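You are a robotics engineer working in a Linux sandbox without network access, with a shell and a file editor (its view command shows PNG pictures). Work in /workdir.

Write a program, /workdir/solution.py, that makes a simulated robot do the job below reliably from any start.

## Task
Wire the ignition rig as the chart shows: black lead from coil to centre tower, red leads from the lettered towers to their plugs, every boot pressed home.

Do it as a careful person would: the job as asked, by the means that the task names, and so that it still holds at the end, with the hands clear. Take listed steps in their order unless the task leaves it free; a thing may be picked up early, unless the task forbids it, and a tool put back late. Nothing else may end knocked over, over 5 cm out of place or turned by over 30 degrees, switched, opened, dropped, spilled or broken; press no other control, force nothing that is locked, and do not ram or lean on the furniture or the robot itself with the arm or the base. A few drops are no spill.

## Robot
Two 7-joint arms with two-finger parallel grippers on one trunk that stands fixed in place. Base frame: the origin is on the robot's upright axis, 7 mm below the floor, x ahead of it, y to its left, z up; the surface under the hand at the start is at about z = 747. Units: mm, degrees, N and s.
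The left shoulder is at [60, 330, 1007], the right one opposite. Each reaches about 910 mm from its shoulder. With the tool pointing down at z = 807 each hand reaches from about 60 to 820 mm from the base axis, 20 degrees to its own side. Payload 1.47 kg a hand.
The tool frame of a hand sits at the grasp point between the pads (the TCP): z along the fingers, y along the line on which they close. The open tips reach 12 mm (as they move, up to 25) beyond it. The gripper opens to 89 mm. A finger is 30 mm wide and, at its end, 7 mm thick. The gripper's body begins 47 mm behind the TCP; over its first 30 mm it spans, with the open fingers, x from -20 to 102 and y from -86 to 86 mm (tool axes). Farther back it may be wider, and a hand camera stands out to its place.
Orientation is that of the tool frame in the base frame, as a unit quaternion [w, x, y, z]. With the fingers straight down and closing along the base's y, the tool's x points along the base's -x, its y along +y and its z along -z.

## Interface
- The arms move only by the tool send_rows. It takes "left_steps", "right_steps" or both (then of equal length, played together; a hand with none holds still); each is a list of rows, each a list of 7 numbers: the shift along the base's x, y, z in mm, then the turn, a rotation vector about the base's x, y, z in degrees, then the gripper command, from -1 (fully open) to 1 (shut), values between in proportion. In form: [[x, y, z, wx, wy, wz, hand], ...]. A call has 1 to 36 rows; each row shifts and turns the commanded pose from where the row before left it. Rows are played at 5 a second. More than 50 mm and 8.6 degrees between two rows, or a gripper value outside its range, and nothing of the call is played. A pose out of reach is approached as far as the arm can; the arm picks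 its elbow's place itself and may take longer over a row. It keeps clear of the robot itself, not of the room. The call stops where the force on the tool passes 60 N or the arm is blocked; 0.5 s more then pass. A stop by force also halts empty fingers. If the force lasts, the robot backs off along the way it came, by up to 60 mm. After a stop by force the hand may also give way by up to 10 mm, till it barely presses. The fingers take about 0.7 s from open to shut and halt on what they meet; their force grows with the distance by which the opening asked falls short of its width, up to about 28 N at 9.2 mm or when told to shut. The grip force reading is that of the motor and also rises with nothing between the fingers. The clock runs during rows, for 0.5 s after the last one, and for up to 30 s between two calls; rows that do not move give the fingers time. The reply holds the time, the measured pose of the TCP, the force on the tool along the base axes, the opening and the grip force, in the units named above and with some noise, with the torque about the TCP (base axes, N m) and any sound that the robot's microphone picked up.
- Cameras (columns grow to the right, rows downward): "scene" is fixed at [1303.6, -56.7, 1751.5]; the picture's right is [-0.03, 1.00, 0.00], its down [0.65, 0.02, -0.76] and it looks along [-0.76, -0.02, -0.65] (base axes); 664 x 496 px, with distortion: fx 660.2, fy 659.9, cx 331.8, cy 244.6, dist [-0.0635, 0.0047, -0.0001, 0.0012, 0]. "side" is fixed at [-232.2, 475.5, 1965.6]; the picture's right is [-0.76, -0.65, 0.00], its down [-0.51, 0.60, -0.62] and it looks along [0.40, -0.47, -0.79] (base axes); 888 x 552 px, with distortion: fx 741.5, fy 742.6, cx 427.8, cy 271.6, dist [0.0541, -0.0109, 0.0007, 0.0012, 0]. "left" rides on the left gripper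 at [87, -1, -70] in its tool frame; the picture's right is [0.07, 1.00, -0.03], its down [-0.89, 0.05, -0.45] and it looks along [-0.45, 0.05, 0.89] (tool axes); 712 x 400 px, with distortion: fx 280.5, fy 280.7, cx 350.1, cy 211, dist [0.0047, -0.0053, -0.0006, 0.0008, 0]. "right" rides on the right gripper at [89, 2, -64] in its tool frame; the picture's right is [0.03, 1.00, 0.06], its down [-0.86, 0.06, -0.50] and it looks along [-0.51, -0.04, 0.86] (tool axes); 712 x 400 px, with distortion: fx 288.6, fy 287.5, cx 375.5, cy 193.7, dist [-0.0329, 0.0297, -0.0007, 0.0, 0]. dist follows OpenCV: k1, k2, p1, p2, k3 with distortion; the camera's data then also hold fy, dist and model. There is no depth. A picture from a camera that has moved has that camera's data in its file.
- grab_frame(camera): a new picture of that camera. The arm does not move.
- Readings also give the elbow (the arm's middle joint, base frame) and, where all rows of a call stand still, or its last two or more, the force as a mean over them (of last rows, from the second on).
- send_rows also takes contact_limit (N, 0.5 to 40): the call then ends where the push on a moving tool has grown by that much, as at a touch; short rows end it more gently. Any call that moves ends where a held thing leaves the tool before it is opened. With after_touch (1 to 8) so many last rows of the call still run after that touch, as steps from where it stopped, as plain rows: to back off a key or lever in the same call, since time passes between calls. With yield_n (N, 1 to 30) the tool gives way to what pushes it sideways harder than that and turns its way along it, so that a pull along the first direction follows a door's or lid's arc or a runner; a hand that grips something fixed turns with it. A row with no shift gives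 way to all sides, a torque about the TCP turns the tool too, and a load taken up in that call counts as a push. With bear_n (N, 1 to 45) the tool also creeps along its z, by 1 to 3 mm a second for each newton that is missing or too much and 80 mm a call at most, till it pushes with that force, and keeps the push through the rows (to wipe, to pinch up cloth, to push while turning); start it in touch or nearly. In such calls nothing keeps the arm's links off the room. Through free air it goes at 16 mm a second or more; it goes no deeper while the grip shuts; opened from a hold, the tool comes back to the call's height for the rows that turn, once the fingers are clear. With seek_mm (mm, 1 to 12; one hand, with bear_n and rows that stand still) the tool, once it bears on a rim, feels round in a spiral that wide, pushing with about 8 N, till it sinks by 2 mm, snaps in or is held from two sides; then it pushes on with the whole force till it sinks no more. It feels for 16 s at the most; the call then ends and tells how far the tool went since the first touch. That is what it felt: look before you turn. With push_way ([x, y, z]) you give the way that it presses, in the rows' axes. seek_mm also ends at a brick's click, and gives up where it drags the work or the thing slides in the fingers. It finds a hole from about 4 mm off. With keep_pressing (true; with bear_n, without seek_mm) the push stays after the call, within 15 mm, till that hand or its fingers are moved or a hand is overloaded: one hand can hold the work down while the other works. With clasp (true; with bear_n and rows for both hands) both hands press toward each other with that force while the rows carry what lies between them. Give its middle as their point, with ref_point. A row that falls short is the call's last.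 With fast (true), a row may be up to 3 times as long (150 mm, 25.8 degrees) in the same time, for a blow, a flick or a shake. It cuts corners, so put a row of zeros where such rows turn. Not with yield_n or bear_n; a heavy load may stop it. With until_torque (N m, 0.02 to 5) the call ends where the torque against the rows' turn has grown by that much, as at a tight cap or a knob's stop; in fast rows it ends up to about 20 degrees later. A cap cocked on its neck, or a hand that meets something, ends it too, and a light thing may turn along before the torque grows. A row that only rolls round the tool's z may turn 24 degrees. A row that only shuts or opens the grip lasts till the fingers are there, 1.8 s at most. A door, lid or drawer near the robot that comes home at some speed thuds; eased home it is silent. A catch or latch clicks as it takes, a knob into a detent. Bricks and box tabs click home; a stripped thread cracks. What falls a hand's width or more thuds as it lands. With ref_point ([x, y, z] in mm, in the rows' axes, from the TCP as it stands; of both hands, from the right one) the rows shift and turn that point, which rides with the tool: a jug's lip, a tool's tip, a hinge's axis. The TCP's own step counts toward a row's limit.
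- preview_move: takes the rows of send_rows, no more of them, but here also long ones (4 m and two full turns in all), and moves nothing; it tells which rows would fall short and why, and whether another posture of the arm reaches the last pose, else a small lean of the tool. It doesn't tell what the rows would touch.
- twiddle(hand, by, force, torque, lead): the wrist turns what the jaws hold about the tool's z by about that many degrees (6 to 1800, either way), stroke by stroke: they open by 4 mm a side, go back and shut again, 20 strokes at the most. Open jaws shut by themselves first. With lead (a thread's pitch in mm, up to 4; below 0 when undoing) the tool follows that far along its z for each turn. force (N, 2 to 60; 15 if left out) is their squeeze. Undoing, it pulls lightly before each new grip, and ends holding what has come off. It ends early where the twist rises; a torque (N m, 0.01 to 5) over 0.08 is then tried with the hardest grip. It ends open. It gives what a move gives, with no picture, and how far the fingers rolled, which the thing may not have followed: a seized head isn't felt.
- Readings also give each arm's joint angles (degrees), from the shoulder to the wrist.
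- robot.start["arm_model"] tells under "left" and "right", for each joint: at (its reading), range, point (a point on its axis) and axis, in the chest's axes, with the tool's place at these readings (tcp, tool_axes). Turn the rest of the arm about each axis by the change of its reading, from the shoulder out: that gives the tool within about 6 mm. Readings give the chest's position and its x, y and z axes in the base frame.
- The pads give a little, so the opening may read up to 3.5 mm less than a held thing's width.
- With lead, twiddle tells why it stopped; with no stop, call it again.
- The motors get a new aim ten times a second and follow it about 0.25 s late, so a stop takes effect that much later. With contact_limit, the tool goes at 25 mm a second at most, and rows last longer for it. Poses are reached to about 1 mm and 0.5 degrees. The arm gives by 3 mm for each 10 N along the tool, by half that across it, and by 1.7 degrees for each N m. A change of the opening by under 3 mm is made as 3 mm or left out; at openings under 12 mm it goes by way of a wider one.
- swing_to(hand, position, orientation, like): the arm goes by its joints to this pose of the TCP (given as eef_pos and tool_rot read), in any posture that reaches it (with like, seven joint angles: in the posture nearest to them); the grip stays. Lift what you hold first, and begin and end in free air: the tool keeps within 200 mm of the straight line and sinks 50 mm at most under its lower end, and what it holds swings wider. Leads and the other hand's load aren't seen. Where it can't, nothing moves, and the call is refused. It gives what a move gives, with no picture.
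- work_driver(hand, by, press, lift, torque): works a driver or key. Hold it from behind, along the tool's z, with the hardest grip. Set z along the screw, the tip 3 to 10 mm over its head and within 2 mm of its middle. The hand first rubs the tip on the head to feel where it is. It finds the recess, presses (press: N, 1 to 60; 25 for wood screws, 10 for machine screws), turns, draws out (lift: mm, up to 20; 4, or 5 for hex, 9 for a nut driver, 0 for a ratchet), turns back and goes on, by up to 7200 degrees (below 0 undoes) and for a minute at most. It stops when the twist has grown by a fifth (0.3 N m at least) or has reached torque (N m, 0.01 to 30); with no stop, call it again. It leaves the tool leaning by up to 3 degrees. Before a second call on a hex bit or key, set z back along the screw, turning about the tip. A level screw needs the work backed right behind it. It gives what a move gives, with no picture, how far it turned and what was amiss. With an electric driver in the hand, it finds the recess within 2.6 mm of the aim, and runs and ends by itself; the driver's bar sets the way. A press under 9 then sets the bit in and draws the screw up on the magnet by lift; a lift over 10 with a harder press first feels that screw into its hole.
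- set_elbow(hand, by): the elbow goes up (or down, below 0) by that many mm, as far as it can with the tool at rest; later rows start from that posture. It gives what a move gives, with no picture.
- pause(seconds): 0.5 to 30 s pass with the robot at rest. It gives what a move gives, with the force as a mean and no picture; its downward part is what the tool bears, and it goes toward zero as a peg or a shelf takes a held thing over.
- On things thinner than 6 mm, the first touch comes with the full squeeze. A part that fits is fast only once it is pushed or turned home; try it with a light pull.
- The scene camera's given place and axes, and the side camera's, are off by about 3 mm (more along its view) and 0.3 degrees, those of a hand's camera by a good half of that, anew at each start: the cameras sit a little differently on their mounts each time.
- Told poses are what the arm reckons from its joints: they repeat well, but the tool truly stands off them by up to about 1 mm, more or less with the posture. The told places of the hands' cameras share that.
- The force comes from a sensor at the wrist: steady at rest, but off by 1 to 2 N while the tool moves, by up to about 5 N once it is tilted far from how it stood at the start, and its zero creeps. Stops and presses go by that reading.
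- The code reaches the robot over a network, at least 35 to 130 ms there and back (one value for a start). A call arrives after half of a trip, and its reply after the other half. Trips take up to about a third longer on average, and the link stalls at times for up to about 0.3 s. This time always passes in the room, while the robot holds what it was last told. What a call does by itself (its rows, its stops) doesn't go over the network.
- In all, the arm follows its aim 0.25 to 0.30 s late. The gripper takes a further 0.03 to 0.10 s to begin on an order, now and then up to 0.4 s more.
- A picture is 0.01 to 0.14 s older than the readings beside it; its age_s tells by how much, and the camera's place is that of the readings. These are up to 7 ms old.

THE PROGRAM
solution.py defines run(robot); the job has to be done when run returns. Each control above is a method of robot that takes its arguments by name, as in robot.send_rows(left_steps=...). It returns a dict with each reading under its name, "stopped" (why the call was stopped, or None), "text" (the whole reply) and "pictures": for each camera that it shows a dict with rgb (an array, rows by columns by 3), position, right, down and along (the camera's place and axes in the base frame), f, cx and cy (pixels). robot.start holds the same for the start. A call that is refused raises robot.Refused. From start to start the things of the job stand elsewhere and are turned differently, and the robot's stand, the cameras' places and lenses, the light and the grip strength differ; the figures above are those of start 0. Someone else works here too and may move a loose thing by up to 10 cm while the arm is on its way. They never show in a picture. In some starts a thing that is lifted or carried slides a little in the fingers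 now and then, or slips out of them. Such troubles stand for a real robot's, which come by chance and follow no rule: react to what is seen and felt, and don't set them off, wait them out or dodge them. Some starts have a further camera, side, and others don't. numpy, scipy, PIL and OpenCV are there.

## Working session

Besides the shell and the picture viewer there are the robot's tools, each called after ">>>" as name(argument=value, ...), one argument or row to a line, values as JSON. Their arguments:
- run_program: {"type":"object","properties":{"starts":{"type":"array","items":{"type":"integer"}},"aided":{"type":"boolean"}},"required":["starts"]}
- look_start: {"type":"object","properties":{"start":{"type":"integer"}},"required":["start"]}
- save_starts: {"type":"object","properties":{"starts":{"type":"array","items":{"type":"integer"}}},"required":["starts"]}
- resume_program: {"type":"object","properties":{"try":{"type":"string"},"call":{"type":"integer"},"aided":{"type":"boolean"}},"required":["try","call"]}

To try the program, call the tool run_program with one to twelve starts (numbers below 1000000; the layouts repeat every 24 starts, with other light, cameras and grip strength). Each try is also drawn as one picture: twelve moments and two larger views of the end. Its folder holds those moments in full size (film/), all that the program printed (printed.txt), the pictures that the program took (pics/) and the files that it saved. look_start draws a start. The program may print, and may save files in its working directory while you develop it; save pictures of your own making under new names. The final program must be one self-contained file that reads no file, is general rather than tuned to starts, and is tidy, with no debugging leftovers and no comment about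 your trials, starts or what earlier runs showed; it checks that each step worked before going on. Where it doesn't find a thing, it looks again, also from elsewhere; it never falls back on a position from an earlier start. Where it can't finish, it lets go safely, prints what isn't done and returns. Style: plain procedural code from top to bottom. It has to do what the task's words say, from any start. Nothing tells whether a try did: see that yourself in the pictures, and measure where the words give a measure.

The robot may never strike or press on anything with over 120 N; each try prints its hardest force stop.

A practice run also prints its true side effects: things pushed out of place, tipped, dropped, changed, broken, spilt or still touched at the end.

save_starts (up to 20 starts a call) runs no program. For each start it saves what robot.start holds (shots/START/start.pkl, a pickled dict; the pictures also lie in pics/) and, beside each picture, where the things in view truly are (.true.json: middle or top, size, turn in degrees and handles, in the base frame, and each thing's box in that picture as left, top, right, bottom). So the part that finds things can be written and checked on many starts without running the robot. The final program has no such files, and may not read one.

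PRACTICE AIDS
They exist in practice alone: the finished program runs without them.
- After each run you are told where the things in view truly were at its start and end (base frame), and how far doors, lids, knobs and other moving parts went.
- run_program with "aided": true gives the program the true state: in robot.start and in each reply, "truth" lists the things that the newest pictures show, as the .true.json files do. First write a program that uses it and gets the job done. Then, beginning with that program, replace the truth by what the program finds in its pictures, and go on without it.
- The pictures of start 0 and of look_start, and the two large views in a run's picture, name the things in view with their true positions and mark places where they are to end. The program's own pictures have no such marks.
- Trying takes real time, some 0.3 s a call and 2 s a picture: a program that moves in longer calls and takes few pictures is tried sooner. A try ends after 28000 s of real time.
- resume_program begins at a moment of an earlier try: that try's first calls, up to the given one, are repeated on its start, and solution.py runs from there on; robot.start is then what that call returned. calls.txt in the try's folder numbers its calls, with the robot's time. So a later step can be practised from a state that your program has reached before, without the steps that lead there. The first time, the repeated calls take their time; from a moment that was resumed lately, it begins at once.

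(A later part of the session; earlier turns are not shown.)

```bash
cd /workdir/dev; cat parts/70_hands.py parts/80_run.py
```

```text
# ---------------------------------------------------------------- taking and seating boots

def close_views(plan):
    """Two pictures of the plan's boot, taken side by side from as near as there is room."""
    hand, (mouth, axis) = plan["hand"], plan["boot"]
    seat, camera_axes = state["camera"][hand]
    distances, tilts, shifts = grid((195, 225, 260, 300), (0, 15, -15, 30, -30), (0, 30, -30)).reshape(-1, 3).T
    along = unit(plan["side"] - UP)
    down = across(-axis, along)
    right = np.cross(down, along)
    frames = turn(tilts[:, None] * right) @ np.column_stack([right, down, along])
    axes = frames @ camera_axes
    middles = mouth - 22 * axis - distances[:, None] * frames[..., 2] + shifts[:, None] * right - axes @ seat
    costs = distances / 30 + abs(tilts) / 15 + abs(shifts) / 25
    for positions in (middles + 45 * right, middles - 45 * right):
        costs += inverse(hand, positions, axes, np.tile(plan["joints"], (len(axes), 1)))[1] / 2
        gaps = [clearance(hand, 89, positions + rise * UP, axes, obstacles(hand)) for rise in (0, 50, 100)]
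        costs += np.maximum(20 - np.min(gaps, 0), 0)
    best = costs.argmin()
    require(costs[best] < 30, "there is no room to look at the boot")
    travel(hand, middles[best] + 45 * right, axes[best], plan["joints"], free_height())
    set_opening(hand, 89)
    first = grab(hand)
    slide(hand, -90 * right, rest=2)
    return [shaded(first), shaded(grab(hand))]


def sight_closely(plan):
    """The plan's boot, measured from close by. A red one has to be where it was, or it may be a neighbour."""
    views, colour, (mouth, axis) = close_views(plan), COLOUR[plan["terminal"]], plan["boot"]
    middle, reach = to_rig(mouth - 20 * axis), np.array((70, 70, 15 if colour == "red" else 65))
    boots = find_boots(views, colour, middle - reach, middle + reach, 5)[0]
    boots, lengths, scores = refine_boots(views, colour, np.r_[boots, [plan["boot"]]], 60)
    moved, (aside, away) = boots[:, 0] - mouth, (9, 28) if colour == "red" else (70, 70)
    same = (abs(moved @ np.cross(axis, plan["side"])) < aside) & (norm(moved) < away) & (angle(boots[:, 1], axis) < 35)
    best = np.argmax(scores * same)
    note("close", plan["boot"], boots, lengths, scores, same, best)  #DEBUG
    require(same[best] and scores[best] > 0.5, "the boot is not where it was seen")
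    boot = boots[best]
    u, _, height = to_rig(boot[0] - 15 * boot[1])
    gap = height - 0.185 * lengths[best] - 10 * abs(boot[1, 2])
    if -5 < gap < 2.5 and u > TABLE_EDGE:
        boot[0, 2] -= 0.8 * gap
    return boot


def holding(hand):
    return reading(hand, "grip_width") > 3


def grips_one(plan):
    least, most = (3, 9) if plan["beyond"] else (14, 21)
    return least < reading(plan["hand"], "grip_width") < most


def require_held(hand):
    require(grips_one(state["held"][hand]), f"the lead has slipped in the {hand} hand")


def lower(hand, position, axes, side):
    """Go gently to this pose; gives how far short of it the fingers stay along their way down."""
    slide_to(hand, position, axes, pace=5, rest=1, contact_limit=12)
    note("short", (position - reading(hand, "eef_pos")) @ side, reading(hand, "force"))  #DEBUG
    return (position - reading(hand, "eef_pos")) @ side


def part_neighbours(hand, ahead, axes, side):
    """Set the shut fingers down ahead of a boot's mouth and open them there, to push other leads aside."""
    grab(hand)  #DEBUG
    slide(hand, -22 * side)
    set_opening(hand, 0)
    for offset in (0, 7, -7):
        slide_to(hand, ahead + offset * axes[:, 1] - 25 * side, axes)
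        if lower(hand, ahead + offset * axes[:, 1], axes, side) < 2:
            slide_to(hand, ahead - side, axes)
            break
    set_opening(hand, 46)
    set_opening(hand, 32)
    grab(hand)  #DEBUG


def let_go(hand):
    set_opening(hand, 40)
    slide(hand, 40 * UP - 30 * tool_pose(hand)[1][:, 2], pace=12)


def take(plan):
    """Grip the plan's boot and lift it, a little backwards so that the cable stays slack."""
    note("plan", plan)  #DEBUG
    state["tried"].append(plan["boot"][0])
    hand, boot = plan["hand"], plan["boot"] if plan["beyond"] else sight_closely(plan)
    if norm(boot[0] - plan["boot"][0]) > 15:
        plans = plan_grips([hand], boot, plan["terminal"], plan["loose"])
        plan.update(cheapest([other for other in plans if plan["direct"] or not other["direct"]]))
    side = across(plan["side"], boot[1])
    position, axes = holding_pose(boot, side, plan["lean"])
    opening = TAKE_OPENING + 10 * (to_rig(boot[0] - 20 * boot[1])[2] > 35)
    set_opening(hand, opening)
    travel(hand, position + run_up(None, side), axes, plan["joints"], free_height() if plan["beyond"] else 0)
    lowest = position - min(table_clearance(hand, opening, position[None], axes[None])[0], 0) * UP
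    ahead = lowest + 42 * across(boot[1], UP)
    if lower(hand, lowest, axes, side) > 2.5 and not plan["beyond"]:
        if clearance(hand, 46, [ahead], [axes], obstacles(hand))[0] > 3:
            part_neighbours(hand, ahead, axes, side)
            lower(hand, lowest, axes, side)
    set_opening(hand, 0)
    if not grips_one(plan):
        grab(hand)  #DEBUG
        let_go(hand)
        raise RuntimeError("the fingers caught no single lead")
    miss = reading(hand, "eef_pos") - position
    plan["shortfall"], state["held"][hand] = miss @ axes * (1, 0, 1), plan
    slide(hand, -6 * side if plan["beyond"] else run_up(None, side) - 12 * boot[1], pace=10)
    grab(hand)  #DEBUG
    note("held", hand, (boot[0] - position) @ axes - plan["shortfall"], plan["lean"], reading(hand, "grip_width"))  #DEBUG
    require_held(hand)
    require(plan["direct"], "the lead has to be laid aside first")
    require(miss @ side > -3.5, "the grip is too shallow to press with")


def snapped():
    return state["heard"].rfind("snap") > state["heard"].rfind("pop")


def find_post(hand, home, axes, side, axis):
    """Set the held boot on the post, trying beside the first aim where only its rim lands on the tip."""
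    beside, rim_depth = np.cross(side, axis), -1.5
    for a, b in ((0, 0), (-3.5, 0), (3.5, 0), (0, 3.5), (0, -3.5), (-7, 0), (7, 0), (0, 0)):
        aim = home + a * side + b * beside
        slide_to(hand, aim - (SEAT_DEPTH + 7) * axis, axes, pace=8, rest=1)
        require_held(hand)
        slide_to(hand, aim, axes, pace=2.5, contact_limit=7)
        depth = SEAT_DEPTH + (reading(hand, "eef_pos") - home) @ axis
        note("depth", a, b, depth, (reading(hand, "eef_pos") - aim) @ side, (reading(hand, "eef_pos") - aim) @ beside)  #DEBUG
        if depth > rim_depth + 4 or snapped():
            return True
        rim_depth = min(rim_depth, depth)
        slide(hand, -6 * axis)
    return False


def press_home(hand, home, axes, axis, unloaded):
    """Push in short steps, keeping the boot straight, till it snaps and meets its stop; then ease off."""
    for _ in range(22):
        (position, tool), force = tool_pose(hand), reading(hand, "force") - unloaded
        note("push", (position - home) @ axis, -force @ axis)  #DEBUG
        if snapped() or -force @ axis > 46 or (position - home) @ axis > 7:
            break
        slide(hand, 2.5 * axis + 0.2 * (force - axis * (force @ axis)), turn_vector(axes @ tool.T), rest=2)
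    if snapped():
        slide(hand, 6 * axis, pace=3, rest=2)
    for _ in range(7):
        force = reading(hand, "force") - unloaded
        if norm(force) > 5:
            slide(hand, 0.35 * force, pace=5, rest=2)
    note("relaxed", (reading(hand, "eef_pos") - home) @ axis, reading(hand, "force") - unloaded, state["heard"])  #DEBUG


def seat_boot(plan):
    hand, terminal, side = plan["hand"], plan["terminal"], plan["end side"]
    axis = seat_of(terminal)[1]
    home, axes = holding_pose(seat_of(terminal), side, plan["lean"])
    home = home + axes @ plan["shortfall"]
    entry, hover = home + run_up(terminal, side), home - (SEAT_DEPTH + 12) * axis
    require_held(hand)
    travel(hand, entry, axes, plan["end joints"], to_rig(entry)[2])
    slide_to(hand, hover, axes, pace=12, rest=2)
    grab(hand)  #DEBUG
    note("held", hand, (seat_of(terminal)[0] - home) @ axes, plan["lean"], reading(hand, "grip_width"))  #DEBUG
    unloaded = reading(hand, "force")
    state["heard"] = state["heard"].replace("snap", "")
    if find_post(hand, home, axes, side, axis):
        press_home(hand, home, axes, axis, unloaded)
    if not snapped():
        grab(hand)  #DEBUG
        for position in (hover, entry):
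            slide_to(hand, position, axes, pace=12)
        raise RuntimeError("the boot did not snap home")
    set_opening(hand, reading(hand, "grip_width") + 7)
    state["wired"][terminal] = state["held"].pop(hand)
    slide(hand, -20 * side - 10 * axes[:, 2], pace=8)
    slide(hand, -30 * side - 70 * axes[:, 2], pace=15)


def hold_ready(plan):
    """Hold the black lead's second boot before the rig, where the cable is slack from either terminal."""
    place = from_rig((-120, 145 if plan["terminal"] == "coil" else -20, 150))
    side = plan.get("end side", across(plan["side"], UP))
    travel(plan["hand"], *holding_pose((place, -UP), side, plan["lean"]), plan.get("end joints", plan["joints"]))


def carry_aside(plan):
    """Carry the held lead to its resting place. A cable is kept slack on the way, and is not pulled hard."""
    hand, (position, axes) = plan["hand"], resting_pose(plan)
    height = to_rig(reading(hand, "eef_pos"))[2]
    top = max(np.clip(50 + 0.7 * plan["beyond"], 80, 170), height)
    if plan["beyond"]:
        over = position + (top - 30) * (UP - 0.5 * across(axes[:, 0], UP))
        if slide(hand, (top - height) * (UP - 0.55 * plan["boot"][1]), pace=8, contact_limit=7):
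            slide(hand, -15 * UP)
            over[2] = max(reading(hand, "eef_pos")[2], position[2] + 15)
        if slide_to(hand, over, axes, pace=8, contact_limit=7):
            return
    else:
        travel(hand, position + 40 * UP, axes, plan["joints"], top)
    slide_to(hand, position + axes @ plan["shortfall"], axes, pace=5, contact_limit=7)


def lay_down(hand):
    """Let go of what this hand holds: on the table, or in the air if the black lead's other end is fixed."""
    plan = state["held"].pop(hand)
    fixed = state["held"] or state["mate"][plan["terminal"]] in state["wired"]
    try:
        if holding(hand) and fixed and COLOUR[plan["terminal"]] == "black":
            hold_ready(plan)
        elif holding(hand):
            carry_aside(plan)
    except RuntimeError as trouble:
        print(f"Laying the lead down: {trouble}.")
    let_go(hand)


def pull_off(plan):
    """Take off again the boot that was seated by this plan, and lay its lead on the table."""
    hand, seat, side = plan["hand"], seat_of(plan["terminal"]), plan["end side"]
    home, axes = holding_pose(seat, side, plan["lean"])
    park(OTHER[hand])
    set_opening(hand, 40)
    travel(hand, home - 50 * side - 30 * axes[:, 2], axes, plan["end joints"], free_height())
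    lower(hand, home, axes, side)
    set_opening(hand, 0)
    slide(hand, -30 * seat[1], pace=3, rest=2)
    if "pop" in state["heard"]:
        state["held"][hand] = state["wired"].pop(plan["terminal"])
        slide(hand, 110 * UP)
        lay_down(hand)
    else:
        let_go(hand)


# ---------------------------------------------------------------- the job

def begin(robot):
    start = robot.start
    state.update(robot=robot, reading=start, model=start["arm_model"], chest=np.array(start["chest position"]),
                 heard="", wired={}, held={}, done=False, camera={}, grip=dict.fromkeys(HANDS, -1),
                 mount=dict.fromkeys(HANDS, np.zeros(6)), rig=np.array([650, 0, 741, 0], float))
    for hand in HANDS:
        picture = robot.grab_frame(camera=hand)["pictures"][hand]
        position, axes = tool_pose(hand)
        state["camera"][hand] = ((picture["position"] - position) @ axes,
                                 np.array([picture[key] for key in ("right", "down", "along")]) @ axes)


def locate_rig(attempt):
    """Find the rig in pictures from above, then measure it and the cameras' seats from close by."""
    table, (x, y) = 741, ((630, 0), (540, 70), (700, -60))[attempt % 3]
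    state["rig"] = np.array([650, 0, table, 0], float)
    views = []
    for hand, eye_y in (("left", y + 40), ("right", y - 300), ("right", y - 80)):
        park(OTHER[hand])
        views += look(hand, np.array([x, eye_y, table + 390]), np.array([x - 60, 0.7 * eye_y, table]))
    require(views, "the table can't be seen")
    rig, score = search_rig(views)
    require(score > 0.3, "the rig is not in sight")
    state["rig"] = rig
    for hand in ("right", "left"):
        park(OTHER[hand])
        for eye, target, yaw in (((-20, -200, 300), (10, -170, 70), -40), ((-150, -60, 290), (0, -60, 80), 0),
                                 ((0, 10, 300), (0, -30, 90), 40), ((-10, -20, 300), (0, -40, 90), -45)):
            views += look(hand, from_rig(eye), from_rig(target), rig[3] + yaw)
    rig, mounts, count = fit_rig(views, rig)
    note("rig", rig, score, count, mounts)  #DEBUG
    require(count > 45, "too few of the rig's marks agree")
    state.update(rig=rig, mount=mounts)


def read_chart(attempt):
    park("left")
    v = (-210, -120, -300)[attempt % 3]
    views = look("right", from_rig((-60 + 5 * attempt, v, 290)), from_rig((110, v, 70)), state["rig"][3])
    require(views, "the chart can't be seen")
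    matches = match_numbers(views[0])
    towers, numbers = linear_sum_assignment(-matches)
    note("chart", numbers + 1, 100 * matches[towers, numbers])  #DEBUG
    require(np.all(matches[towers, numbers] > np.maximum(0.7, matches.max(1) - 0.02)), "the chart is not legible")
    pairs = [("coil", "centre")] + [(tower, str(number + 1)) for tower, number in zip("ABCD", numbers)]
    state["mate"] = {a: b for pair in pairs for a, b in (pair, pair[::-1])}


def survey(hand, attempt):
    """Pictures of the rig and the table before it; each attempt takes them from other places."""
    park(OTHER[hand])
    places = [(-150, 130, -150), (-310, 210, -280), (-310, -20, -220), (-310, -170, -310), (-150, -250, -180),
              (-150, -50, -270)]
    shift, views = (0, 50, -50)[attempt % 3], []
    for u, v, aim in places[::-SIDE[hand]]:
        eye = np.maximum(from_rig((u, v + shift, 400)), (NEAREST_EYE, -np.inf, -np.inf))
        views += look(hand, eye, from_rig((aim, 0.8 * v + shift, 0)), state["rig"][3])
    require(len(views) > 2, "the table can't be seen")
    return [shaded(view) for view in views]


def check_seats(views):
    """Strike off the boots that have come off again; after a pop, less evidence of that is needed."""
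    least = 0.5 if "pop" in state["heard"] else 0.25
    loose = [name for name in state["wired"] if seat_evidence(views, name) < least]
    state.update(heard="", wired={name: plan for name, plan in state["wired"].items() if name not in loose})
    require(not loose, f"the boot on {', '.join(loose)} has come off")


def plan_black(hand, views, terminal, low, high):
    """Plans for the black boots seen between these corners; over the rig's dark plate none can be told."""
    boots, scores = find_boots(views, "black", low, high, 12)
    u, v, _ = to_rig(boots[:, 0] - 20 * boots[:, 1]).T
    scores = scores * ((u < -65) | (v > 185))
    note("boots", "black", boots, scores)  #DEBUG
    plans = []
    for boot, score in zip(boots, scores):
        if score > max(0.58, scores.max() - 0.2):
            wrong_end = (boot[1] @ rig_direction(90) > 0) != (terminal == "coil")
            plans += plan_grips([hand], boot, terminal, clutter(views), 20 * (scores.max() - score) + 12 * wrong_end)
    return plans


def plan_free_end(views, terminal, anchors, boots, costs, ways):
    """Plans for the far end of a lead that is seated at one end, given each such lead's way to each boot.

    A boot that may belong to another lead is only laid aside, and an end out of sight is fetched by its cable.
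    """
    own, loose = anchors.index(state["mate"][terminal]), clutter(views)
    padded = np.c_[costs, np.full((len(anchors), len(anchors)), 35.0)]
    ends = linear_sum_assignment(padded)[1]
    matched, found = padded[:, ends], ends < len(boots)
    rivals = matched[own] + matched[:, own] - matched[own, own] - matched.diagonal() < 5
    plans = []
    for lost in np.flatnonzero(rivals & ~found):
        claimed = [ways[other][ends[other]] for other in np.flatnonzero(found)]
        plain = trace_cable(views, seat_of(anchors[lost]), boots, claimed)[2]
        plans += plan_drags(plain, RED_CABLE, state["mate"][anchors[lost]], loose)
    if found[own] and not plans:
        plans = plan_grips(HANDS, boots[ends[own]], terminal, loose)
        plans = [plan for plan in plans if rivals.sum() == 1 or not plan["direct"]]
        if all(plan["cost"] > 18 for plan in plans):
            plans += plan_drags(ways[own][ends[own]], RED_CABLE, terminal, loose)
    return plans


def precedence(way):
    """A cost that orders unused leads: first those over the edge or before the plugs, then from the rig on."""
    u, v, _ = to_rig(way).T
    return -u.mean() / 14 - 35 * np.any(u < TABLE_EDGE - 5) - 15 * np.any((u > -95) & (v < -95) & (v > -320))


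def plan_unused(views, terminal, boots, doubts, choices, loose):
    """Plans for an unused lead, best by its right end, so that the rest comes to lie before the towers."""
    plans, drags = [], []
    for index in choices:
        costs, ways, plain = trace_cable(views, boots[index], boots)
        paired = np.min(costs + doubts) + doubts[index] < 28
        way = ways[np.argmin(costs + doubts)] if paired else plain
        if not paired and (len(way) < 25 or doubts[index] > 1):
            continue
        leftward = (boots[index, 0] - way[-1]) @ rig_direction(90) > 0
        extra = 2 * doubts[index] + 5 * (not paired) + precedence(np.r_[boots[index, :1], way])
        plans += plan_grips(HANDS if leftward else ["right"], boots[index], terminal, loose, extra + 30 * leftward)
        drags.append((extra, way, RED_CABLE) if leftward else (extra, way[::-1], TRACE_STEP * (len(way) - 1)))
    for extra, way, length in sorted(drags, key=lambda drag: drag[0]):
        if all(plan["cost"] > extra + 18 for plan in plans):
            plans += [{**plan, "cost": plan["cost"] + extra} for plan in plan_drags(way, length, terminal, loose)]
    return plans


def plan_red(views, terminal):
    boots, scores = find_boots(views, "red", (-480, -540, -10), (80, 480, 130), 20)
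    boots, doubts = boots[scores > 0.46], 30 * np.maximum(0.8 - scores[scores > 0.46], 0)
    note("boots", "red", boots, scores)  #DEBUG
    anchors = [name for name in state["wired"] if state["mate"][name] not in state["wired"]]
    traces = [trace_cable(views, seat_of(name), boots) for name in anchors]
    costs = np.reshape([trace[0] for trace in traces], (len(anchors), len(boots)))
    if state["mate"][terminal] in anchors:
        note("pairs", anchors, costs + doubts, boots)  #DEBUG
        return plan_free_end(views, terminal, anchors, boots, costs + doubts, [trace[1] for trace in traces])
    choices = np.flatnonzero(np.all(costs > 30, 0))[:8]
    return plan_unused(views, terminal, boots, doubts, choices, clutter(views))


def hold_up(plan, place, axis):
    """Bring the held boot to this place and direction in the rig's frame, with the hand above it."""
    hand, axis = plan["hand"], turn(state["rig"][3] * UP) @ unit(axis)
    position, axes = holding_pose((from_rig(place), axis), across(-UP, axis), plan["lean"])
    _, joints, strain = postures(hand, position[None], axes[None])
    require(len(joints), "the lead can't be held up")
    turning = swept_angle(hand, reading(hand, "joint angles")[None], joints)[0]
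    travel(hand, position, axes, joints[np.argmin(strain + (turning / 70) ** 2)])
    require_held(hand)


def wire_black_lead(views):
    """The short lead is taken at both ends before either is seated: the left hand holds it up for the right."""
    first = cheapest(plan_black("left", views, "coil", (-380, -400, 0), (60, 420, 100)))
    take(first)
    hold_up(first, (-190, 250, 290), (0, 1, -0.3))
    for sway in (0, 0.22, -0.22, 0.4, -0.4):
        hold_up(first, (-200, 140, 145), (-sway, 0.5, -0.87))
        call("pause", seconds=3)
        views = []
        for eye in ((-280, -190, 340), (-140, -190, 340)):
            views += map(shaded, look("right", from_rig(eye), from_rig((-190, -80, 60)), state["rig"][3] - 70))
        plans = plan_black("right", views, "centre", (-330, -220, 0), (-40, 100, 160))
        if plans:
            break
    second = cheapest(plans)
    take(second)
    hold_ready(second)
    seat_boot(first)
    park("left")
    seat_boot(second)


def wire_next(attempt):
    """Look everything over and seat the next boot, if one is missing."""
    terminal = next((name for name in ORDER if name not in state["wired"]), "")
    views = survey("right" if terminal.isdigit() else "left", attempt)
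    check_seats(views)
    if not terminal:
        state["done"] = True
    elif COLOUR[terminal] == "red":
        plan = cheapest(plan_red(views, terminal))
        park(OTHER[plan["hand"]])
        take(plan)
        seat_boot(plan)
    elif state["mate"][terminal] in state["wired"]:
        pull_off(state["wired"][state["mate"][terminal]])
    else:
        wire_black_lead(views)


def persist(step):
    """Try a step till it works, laying down what is held after each failure."""
    state["tried"] = []
    for attempt in range(ATTEMPTS):
        try:
            return step(attempt)
        except RuntimeError as trouble:
            print(f"Looking again: {trouble}.")
            for hand in sorted(reversed(state["held"]), key=holding):
                lay_down(hand)
                withdraw(hand)
    raise RuntimeError("no attempt worked")


def withdraw(hand):
    try:
        park(hand)
    except RuntimeError as trouble:
        print(f"Withdrawing: {trouble}.")


def run(robot):
    begin(robot)
    try:
        persist(locate_rig)
        persist(read_chart)
        for _ in range(2 * len(ORDER)):
            if not state["done"]:
                persist(wire_next)
    except RuntimeError as trouble:
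        print(f"Giving up: {trouble}.")
    for hand in HANDS:
        withdraw(hand)
    missing = [name for name in ORDER if name not in state["wired"]]
    print("Every boot is home." if state["done"] else f"Not done: {', '.join(missing) or 'the last check'}.")
```

```bash
cd /workdir/dev; cat parts/40_rig.py parts/45_chart.py parts/50_leads.py
```

```text
# ---------------------------------------------------------------- finding the rig

def mark_template(index, pitch):
    """A mark's brightness seen from above: a letter's label, a plug's label with its dot, or a plug."""
    (u0, v0, _), (half_u, half_v) = MARKS[index]
    fine = 4
    cells = [round(half / pitch) for half in (half_u, half_v)]
    u, v = np.moveaxis(grid(*[(np.arange((2 * n + 1) * fine) + 0.5) / fine - n - 0.5 for n in cells]) * pitch, -1, 0)
    if index < 4:
        shade = 1.0 * ((abs(u) < 7.3) & (abs(v) < 6.2)) - 0.35 * ((abs(u) < 4.5) & (abs(v) < 4))
    elif index < 8:
        u = u + u0
        shade = (0.3 * ((abs(u - 25) < 9.5) & (abs(v) < 9)) - 0.3 * ((abs(u - 25) < 6.5) & (abs(v) < 4.5))
                 - 0.6 * (np.hypot(u - 42, v) < 5.5))
    else:
        u = u + u0
        shade = np.maximum(1.0 * ((u > -19) & (abs(v) < np.where(u > -10, 7.7, 4.5))), 0.4 * ((u > -25) & (abs(v) < 3)))
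    shade = cv2.GaussianBlur(shade.astype(np.float32), (0, 0), 0.7 * fine / pitch)
    return cv2.resize(shade, None, fx=1 / fine, fy=1 / fine, interpolation=cv2.INTER_AREA)


def paleness(view):
    return view["rgb"][..., 1:].mean(-1, dtype=np.float32)


def search_rig(views):
    """The rig's rough place (x, y, table height, yaw) and how well its marks match there."""
    pitch, table = 1.5, state["rig"][2]
    plane = grid(np.arange(-300, 300, pitch), np.arange(-560, 330, pitch), [0.0])[:, :, 0]
    templates = [mark_template(i, pitch) for i in (0, 4, 8)]
    images = [paleness(view) for view in views]
    best = (-1, None)
    for yaw in range(-36, 37, 3):
        frame = np.array([600, 30, table, yaw], float)
        total = 0
        for kind, template in enumerate(templates):
            marks = [place for place, _ in MARKS[4 * kind:4 * kind + 4]]
            points = from_rig(plane + marks[0][2] * UP, frame)
            rows, columns = np.array(template.shape) // 2
            matches = [cv2.matchTemplate(resample(image, project(view, points)), template, cv2.TM_CCOEFF_NORMED)
                       for view, image in zip(views, images)]
            match = np.mean([cv2.dilate(np.maximum(m, 0) ** 2, np.ones((7, 7))) for m in matches], 0)
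            match = np.pad(cv2.GaussianBlur(match, (0, 0), 2), ((rows, rows), (columns, columns)))
            for u, v, _ in marks:
                total = total + np.roll(match, (-round(u / pitch), -round(v / pitch)), (0, 1)) / len(MARKS)
        if total.max() > best[0]:
            best = (total.max(), np.r_[from_rig(plane.reshape(-1, 3)[total.argmax()], frame), yaw])
    return best[1], best[0]


def sight_marks(view, rig, reach):
    """Indices and pixels of the marks that a view shows within reach of where they are expected."""
    pitch, image, indices, pixels = 0.5, paleness(view), [], []
    for index, (place, halves) in enumerate(MARKS):
        centre, axes = from_rig(place, rig), turn(rig[3] * UP).T[:2]
        sight = unit(view["position"] - centre)
        if index >= 8:
            axes[1] = unit(np.cross(sight, axes[0]))
        points = centre + grid(*[np.arange(-half - reach, half + reach + 0.1, pitch) for half in halves]) @ axes
        window = project(view, points)
        inner = round(reach / pitch)
        hidden = resample(view["hidden"], window, 1)[inner:-inner, inner:-inner]
        if hidden.any() or sight @ np.cross(*axes) < (0.85 if index >= 8 else 0.55):
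            continue
        match = cv2.matchTemplate(resample(image, window), mark_template(index, pitch), cv2.TM_CCOEFF_NORMED)
        match = cv2.resize(match, None, fx=5, fy=5, interpolation=cv2.INTER_LANCZOS4)
        shift = (np.array(np.unravel_index(match.argmax(), match.shape)) - 2) / 5 * pitch - reach
        if match.max() > 0.6 and abs(shift).max() < reach - 0.5:
            indices.append(index)
            pixels.append(project(view, centre + shift @ axes))
    return indices, np.reshape(pixels, (-1, 2))


def fit_rig(views, rig):
    """Refine the rig's place together with both cameras' seats; gives the number of marks that agree."""
    places = np.array([place for place, _ in MARKS], float)
    spread = np.tile([1.7, 1.7, 2.5, 0.2, 0.2, 0.2], 2)
    values = np.r_[rig, state["mount"]["left"], state["mount"]["right"]]

    def seated(values):
        mounts = dict(zip(HANDS, values[4:].reshape(2, 6)))
        return [remounted(view, mounts[view["hand"]]) for view in views]

    def misses(values):
        return np.concatenate([project(view, from_rig(places[indices], values[:4])) - pixels
                               for view, (indices, pixels) in zip(seated(values), sightings)])

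    for reach in (10, 5, 3):
        sightings = [sight_marks(view, values[:4], reach) for view in seated(values)]
        values = least_squares(lambda x: np.r_[misses(x).ravel(), x[4:] / spread], values, loss="soft_l1").x
    state["debug"] = (sightings, misses(values), seated(values))  #DEBUG
    return values[:4], dict(zip(HANDS, values[4:].reshape(2, 6))), int(np.sum(norm(misses(values)) < 2))


# ---------------------------------------------------------------- reading the chart

def find_red_line(view):
    """Start and end of the chart's line of red text, found by the pattern of its words."""
    red, green, _ = np.moveaxis(cv2.GaussianBlur(view["rgb"].astype(np.float32), (0, 0), 1.2), -1, 0)
    ink = np.minimum(cv2.morphologyEx((red - green) / (red + green + 10), cv2.MORPH_TOPHAT, np.ones((25, 25))), 0.2)
    plane = grid(range(-130, 150, 2), range(460, -460, -2), [CHART_LINE_HEIGHT])[:, :, 0]
    best = (-np.inf, None)
    for yaw in range(-25, 26):
        points = plane @ turn(yaw * UP).T + (160, -200, 0)
        rows = cv2.blur(resample(ink, project(view, from_rig(points))) * (points[..., 0] > 70), (1, 5))
        for length in range(325, 445, 4):
            words = np.searchsorted(np.ravel(CHART_WORDS), 50 + 100 * np.arange(-240, 241, 2) / length) % 2
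            match = cv2.filter2D(rows, -1, (words - np.convolve(words, np.ones(17) / 17, "same"))[None])
            if match.max() > best[0]:
                half = length / 2 * turn(yaw * UP)[:, 1]
                best = (match.max(), points.reshape(-1, 3)[match.argmax()] + [half, -half])
    return from_rig(best[1])


def numeral_template(stroke):
    image = np.full((136, 88), 255, np.uint8)
    cv2.polylines(image, [np.int32(np.multiply(stroke, (5.3, 9)) + (17, 23))], False, 0, 17)
    return cv2.GaussianBlur(image.astype(np.float32), (0, 0), 7)[::4, ::4]


def match_numbers(view):
    """For each tower's number on the chart, how like each numeral it looks."""
    start, end = find_red_line(view)
    onward, image = unit(end - start), paleness(view)
    window = grid(range(-26, 27), range(-18, 19)) @ [turn(-CHART_LEAN * onward) @ UP, onward] * norm(end - start) / 620
    numbers = [resample(image, project(view, start + place / 100 * (end - start) + window)) for place in CHART_NUMBERS]
    state["debug"] = [numeral_template(s) for s in NUMERALS] + numbers; state["len"] = norm(end - start)  #DEBUG
    return np.array([[cv2.matchTemplate(number, numeral_template(stroke), cv2.TM_CCOEFF_NORMED).max()
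                      for stroke in NUMERALS] for number in numbers])


# ---------------------------------------------------------------- finding boots and cables

def hidden_by_rig(view):
    mask, rim = view["hidden"].copy(), turn(np.arange(0, 360, 20)[:, None] * UP)[:, 0]
    drums = [np.vstack([rim * radius + (0, v, z) for radius, z in levels])
             for v, levels in ((0, ((44, 10), (52, 55), (52, 95), (40, 122))), (125, ((30, 10), (30, 104))))]
    blocks = [grid((12, 50), (-95, -320), (6, 90))]
    blocks += [grid((-20, 15), (-9, 9), (-9, 9)) + TERMINALS[name] for name in state["wired"] if name.isdigit()]
    for body in drums + blocks:
        fill_hull(mask, view, from_rig(body.reshape(-1, 3)), 1)
    return mask


def shaded(view):
    """The view with, for each colour of lead, an image of how lead-like and whether visible its pixels are."""
    rgb = cv2.GaussianBlur(view["rgb"].astype(np.float32), (0, 0), 0.7)
    seen = 1 - hidden_by_rig(view).astype(np.float32)
    red, green, blue = np.moveaxis(rgb, -1, 0)
    cues = np.dstack([(red - 1.5 * green + 0.5 * blue) / (red + green + 10),
                      (blue - red) / (red + blue + 10), -np.log(red + 6), seen])
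    table = np.r_[grid(range(-330, -80, 10), range(-450, 220, 10), [0]).reshape(-1, 3),
                  grid(range(-330, 150, 10), range(220, 500, 10), [0]).reshape(-1, 3)]
    samples = resample(cues, project(view, from_rig(table))[None])[0]
    samples = samples[samples[:, 3] == 1]
    redness, greyness, darkness, _ = np.moveaxis(cues - np.median(samples if len(samples) > 30 else cues[::9, ::9].reshape(-1, 4), 0), -1, 0)
    return {**view, "red": np.dstack([np.clip((redness - 0.07) / 0.33, 0, 1), seen]),
            "black": np.dstack([np.clip((greyness - 0.03) / 0.2, 0, 0.55) + np.clip(darkness / 3, 0, 0.6), seen])}


def boot_scores(views, colour, boots, lengths, margin):
    """How well the outlines of these boots (mouth, axis) match the pictures, at most 1."""
    along, radius = np.tile(BOOT_PROFILE, 2)
    count = len(along) // 2
    face = np.linspace(-0.7, 0.7, 5)
    outward = np.r_[np.ones(count), -np.ones(count), 0 * face][:, None]
    lateral = np.r_[radius * outward[:-5, 0], face * radius[0]][:, None]
    bulge = np.r_[0 * along, np.sqrt(1 - face ** 2) * radius[0]][:, None]
    along = np.r_[along, 0 * face][:, None]
    weights = np.r_[np.full(2 * count, 0.36 / count), np.full(5, 0.28 / 5)]
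    mouths, axes, lengths = boots[:, :1], boots[:, 1:], np.reshape(lengths, (-1, 1, 1))
    total, share = 0, 0
    for view in views:
        sight = view["position"] - (mouths - 15 * axes)
        reach = np.maximum(margin, 0.7 * norm(sight)[..., None] / view["f"])
        sight = unit(sight)
        side, onward = unit(np.cross(axes, sight)), across(axes, sight)
        outline = mouths + lengths * (lateral * side - along * axes + bulge * abs(np.sum(axes * sight, -1, keepdims=True)) * onward)
        normal = reach * (outward * side + (outward == 0) * onward)
        inner, outer = (resample(view[colour], project(view, outline + sign * normal)) for sign in (-1, 1))
        edges = np.tanh(CONTRAST[colour] * (inner - outer)[..., 0]) - np.maximum(0.4 - inner[..., 0], 0) * 2
        visible = weights * inner[..., 1] * outer[..., 1]
        total, share = total + np.sum(edges * visible, -1), share + visible.sum(-1)
    return total / np.maximum(share + 0.1, min(len(views), 2))


def refine_boots(views, colour, boots, rounds):
    """Fit each boot, above the table, by a shrinking random search; gives the boots, their lengths and scores."""
    random, trials = np.random.default_rng(0), 60
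    lengths = np.full(len(boots), float(BOOT_LENGTH))
    for spread in np.geomspace(2.5, 0.4, rounds):
        noise = random.normal(size=(len(boots), trials, 7)) * spread
        axes = unit(boots[:, None, 1] + noise[..., 3:6] * (0.04, 0.04, 0.08))
        mouths = boots[:, None, 0] + 20 * (axes - boots[:, None, 1]) + noise[..., :3] * (0.7, 0.7, 1.5)
        u, _, z = np.moveaxis(to_rig(mouths), -1, 0)
        mouths[..., 2] += np.maximum(6 - z, 0) * (u > TABLE_EDGE)
        tried, sizes = np.stack([mouths, axes], 2), np.clip(lengths[:, None] + noise[..., 6], 40, 53)
        scores = boot_scores(views, colour, tried.reshape(-1, 2, 3), sizes, max(spread, 0.8)).reshape(-1, trials)
        best = np.arange(len(boots))[:, None], np.argsort(-scores)[:, :8]
        boots, lengths = tried[best].mean(1), sizes[best].mean(1)
        boots[:, 1] = unit(boots[:, 1])
    return boots, lengths, boot_scores(views, colour, boots, lengths, 2.0)


def distinct(boots, scores, stations, most):
    """Indices of the best boots, without those that meet a better one at these distances from the mouth."""
    marks = boots[:, :1] - np.array(stations)[:, None] * boots[:, 1:]
    kept, rest = [], np.argsort(-scores)
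    while len(rest) and len(kept) < most:
        kept.append(rest[0])
        rest = rest[norm(marks[rest, None] - marks[rest[0], :, None]).min((1, 2)) > 9]
    return kept


def boot_template(yaw, pitch):
    place = grid(*[np.arange(-40, 41, pitch)] * 2) @ turn(yaw * UP)[:2, :2]
    along = (20 - place[..., 0]) / BOOT_LENGTH
    outside = np.maximum(abs(place[..., 1]) - BOOT_LENGTH * np.interp(along, *BOOT_PROFILE), place[..., 0] - 20)
    inner, outer = (np.exp(-((outside - offset) / 2.5) ** 2) * (along < 1.2) for offset in (-2.5, 3))
    return (inner / inner.sum() - outer / outer.sum()).astype(np.float32)


def boot_guesses(view, colour, low, high, most):
    """Boots that one picture suggests between these corners of the rig's frame."""
    pitch, yaws, guesses = 2.0, np.arange(0, 360, 15), []
    templates = [boot_template(yaw, pitch) for yaw in yaws]
    us, vs = np.arange(low[0], high[0], pitch), np.arange(low[1], high[1], pitch)
    for height in np.arange(low[2] + 15, high[2], 50):
        points = from_rig(grid(us, vs, [height])[:, :, 0])
        image, seen = cv2.split(resample(view[colour], project(view, points)))
        matches = np.array([cv2.filter2D(image, -1, template) for template in templates])
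        match = matches.max(0) * seen
        peaks = np.flatnonzero((match == cv2.dilate(match, np.ones((7, 7)))) & (match > 0.1))
        for peak in peaks[np.argsort(-match.flat[peaks])[:most]]:
            point, fits = points.reshape(-1, 3)[peak], matches.reshape(len(yaws), -1)[:, peak]
            ray = (view["position"] - point) / (view["position"] - point)[2]
            flat = rig_direction(yaws[fits.argmax()])
            axes = unit([sign * flat + slope * ray for sign in (1, -1) for slope in (0, -0.5, -1.2)])
            guesses += [np.stack([point + rise * ray + 20 * axes, axes], 1) for rise in range(-21, 25, 7)]
    return guesses


def find_boots(views, colour, low, high, most):
    """The free boots seen between these corners of the rig's frame, best first, and their scores."""
    guesses = sum((boot_guesses(view, colour, low, high, most) for view in views), [])
    if not guesses:
        return np.zeros((0, 2, 3)), np.zeros(0)
    boots = np.concatenate(guesses)
    scores = np.concatenate([boot_scores(views, colour, part, BOOT_LENGTH, 2.5) for part in np.array_split(boots, 10)])
    for count in (3 * most, most):
        boots, _, scores = refine_boots(views, colour, boots[distinct(boots, scores, [10], count)], 10)
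    for mouth, axis in map(seat_of, state["wired"]):
        offsets = boots[:, 0] - 20 * boots[:, 1] - mouth
        scores[norm(offsets - np.clip(offsets @ axis, -75, 0)[:, None] * axis) < 13] = 0
    kept = distinct(boots, scores, [3, 11, 19, 27, 35], most)
    return boots[kept], scores[kept]


def likeness(views, colour, points):
    """How well the views agree that a lead of this colour passes through these points, from 0 to 1."""
    samples = np.array([resample(view[colour], project(view, points)) for view in views])
    miss = np.maximum(1 - samples[..., 0], 0) ** 2 * samples[..., 1]
    return 1 - np.sqrt((miss.sum(0) + 0.03) / (samples[..., 1].sum(0) + 0.15))


def clutter(views):
    """Balls where red leads lie on the table."""
    points = from_rig(grid(range(-380, -40, 3), range(-520, 460, 3), [5])[:, :, 0])
    points = points[likeness(views, "red", points) > 0.62]
    return np.c_[points, np.full(len(points), 2.5)]


def apart_from(balls, boot, beyond):
    """The balls that belong neither to this boot nor to the cable next to it."""
    behind = np.clip((boot[0] - balls[:, :3]) @ boot[1], -50 if beyond else 8, 90)
    offsets = (balls[:, :3] - boot[0] + behind[:, None] * boot[1])[:, :2]
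    return balls[norm(offsets) > np.interp(behind, (8, 12, 35, 50, 90), (15, 11, 11, 7, 12))]


def trace_cable(views, boot, ends, claimed=()):
    """Follow the red cable from a boot by a beam search, keeping off the ways claimed by other leads.

    Gives the cost of the best way to each of the ends, those ways, and the way as far as it is plainly seen.
    """
    count = round(RED_CABLE / TRACE_STEP) + 4
    bends = np.array([(0, 0)] + [(bend * np.cos(a), bend * np.sin(a)) for bend, n in ((0.1, 6), (0.23, 8), (0.42, 8))
                                 for a in np.arange(n) * 2 * np.pi / n])
    tails = ends[:, 0] - BOOT_LENGTH * ends[:, 1]
    ways, headings, costs = (boot[0] - BOOT_LENGTH * boot[1])[None, None], -boot[1:], np.zeros(1)
    best_costs, best_ways, beginnings = np.full(len(ends), 99.0), [ways[0]] * len(ends), {}
    for done in range(1, count + 1):
        side = unit(np.cross(headings, UP + 1e-3))
        headings = unit(headings[:, None] + bends @ np.stack([side, np.cross(headings, side)], 1))
        points = ways[:, -1:] + TRACE_STEP * headings
        trespass = sum(cKDTree(way * (1, 1, 0.2)).query(points * (1, 1, 0.2))[0] < 7 for way in claimed) / 2
        costs = (costs[:, None] + 1 - likeness(views, "red", points) + 4 * norm(bends) ** 2 + trespass).ravel()
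        order = np.argsort(costs)[:6000]
        points, headings = points.reshape(-1, 3), headings.reshape(-1, 3)
        cells = np.floor(np.c_[points[order] / 4, headings[order] / 0.25]) @ (1e10, 1e7, 1e4, 1e2, 1e1, 1)
        order = order[np.sort(np.unique(cells, return_index=True)[1])]
        regions = np.unique(np.floor(points[order] / 16) @ (1e4, 1e2, 1), return_inverse=True)[1]
        grouped = np.argsort(regions, kind="stable")
        rank = np.arange(len(order)) - np.searchsorted(regions[grouped], regions[grouped])
        order = order[np.sort(grouped[rank < 10])][:500]
        ways = np.concatenate([ways[order // len(bends)], points[order, None]], 1)
        headings, costs = headings[order], costs[order]
        if done < count - 8:
            beginnings[costs[0] - 0.5 * done] = ways[0]
            continue
        gaps = tails[:, None] - ways[:, -1]
        ahead = np.sum(gaps * headings, -1)
        totals = (costs + (norm(gaps - ahead[..., None] * headings) / 5) ** 2 + (ahead / 12) ** 2
                  + 4 * norm(ends[:, 1:] - headings) ** 2 + ((done * TRACE_STEP + ahead - RED_CABLE) / 10) ** 2)
        for end in np.flatnonzero(totals.min(1) < best_costs):
            best_costs[end], best_ways[end] = totals[end].min(), ways[totals[end].argmin()]
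    return best_costs, best_ways, beginnings[min(beginnings)]


def seat_evidence(views, terminal):
    """How plainly every view of the terminal shows a lead all along the place of its boot, from 0 to 1."""
    mouth, axis = seat_of(terminal)
    points, least = mouth - np.arange(10, 50, 5)[None, :, None] * axis, 1
    for view in views:
        pixels = project(view, points)
        cue = resample(view["red"] if terminal.isdigit() else view["red"] + view["black"], pixels)
        least = np.minimum(least, np.where(resample(view["hidden"], pixels, 1), 1, cue[..., 0]))
    note("seated", terminal, least.mean())  #DEBUG
    return least.mean()
```

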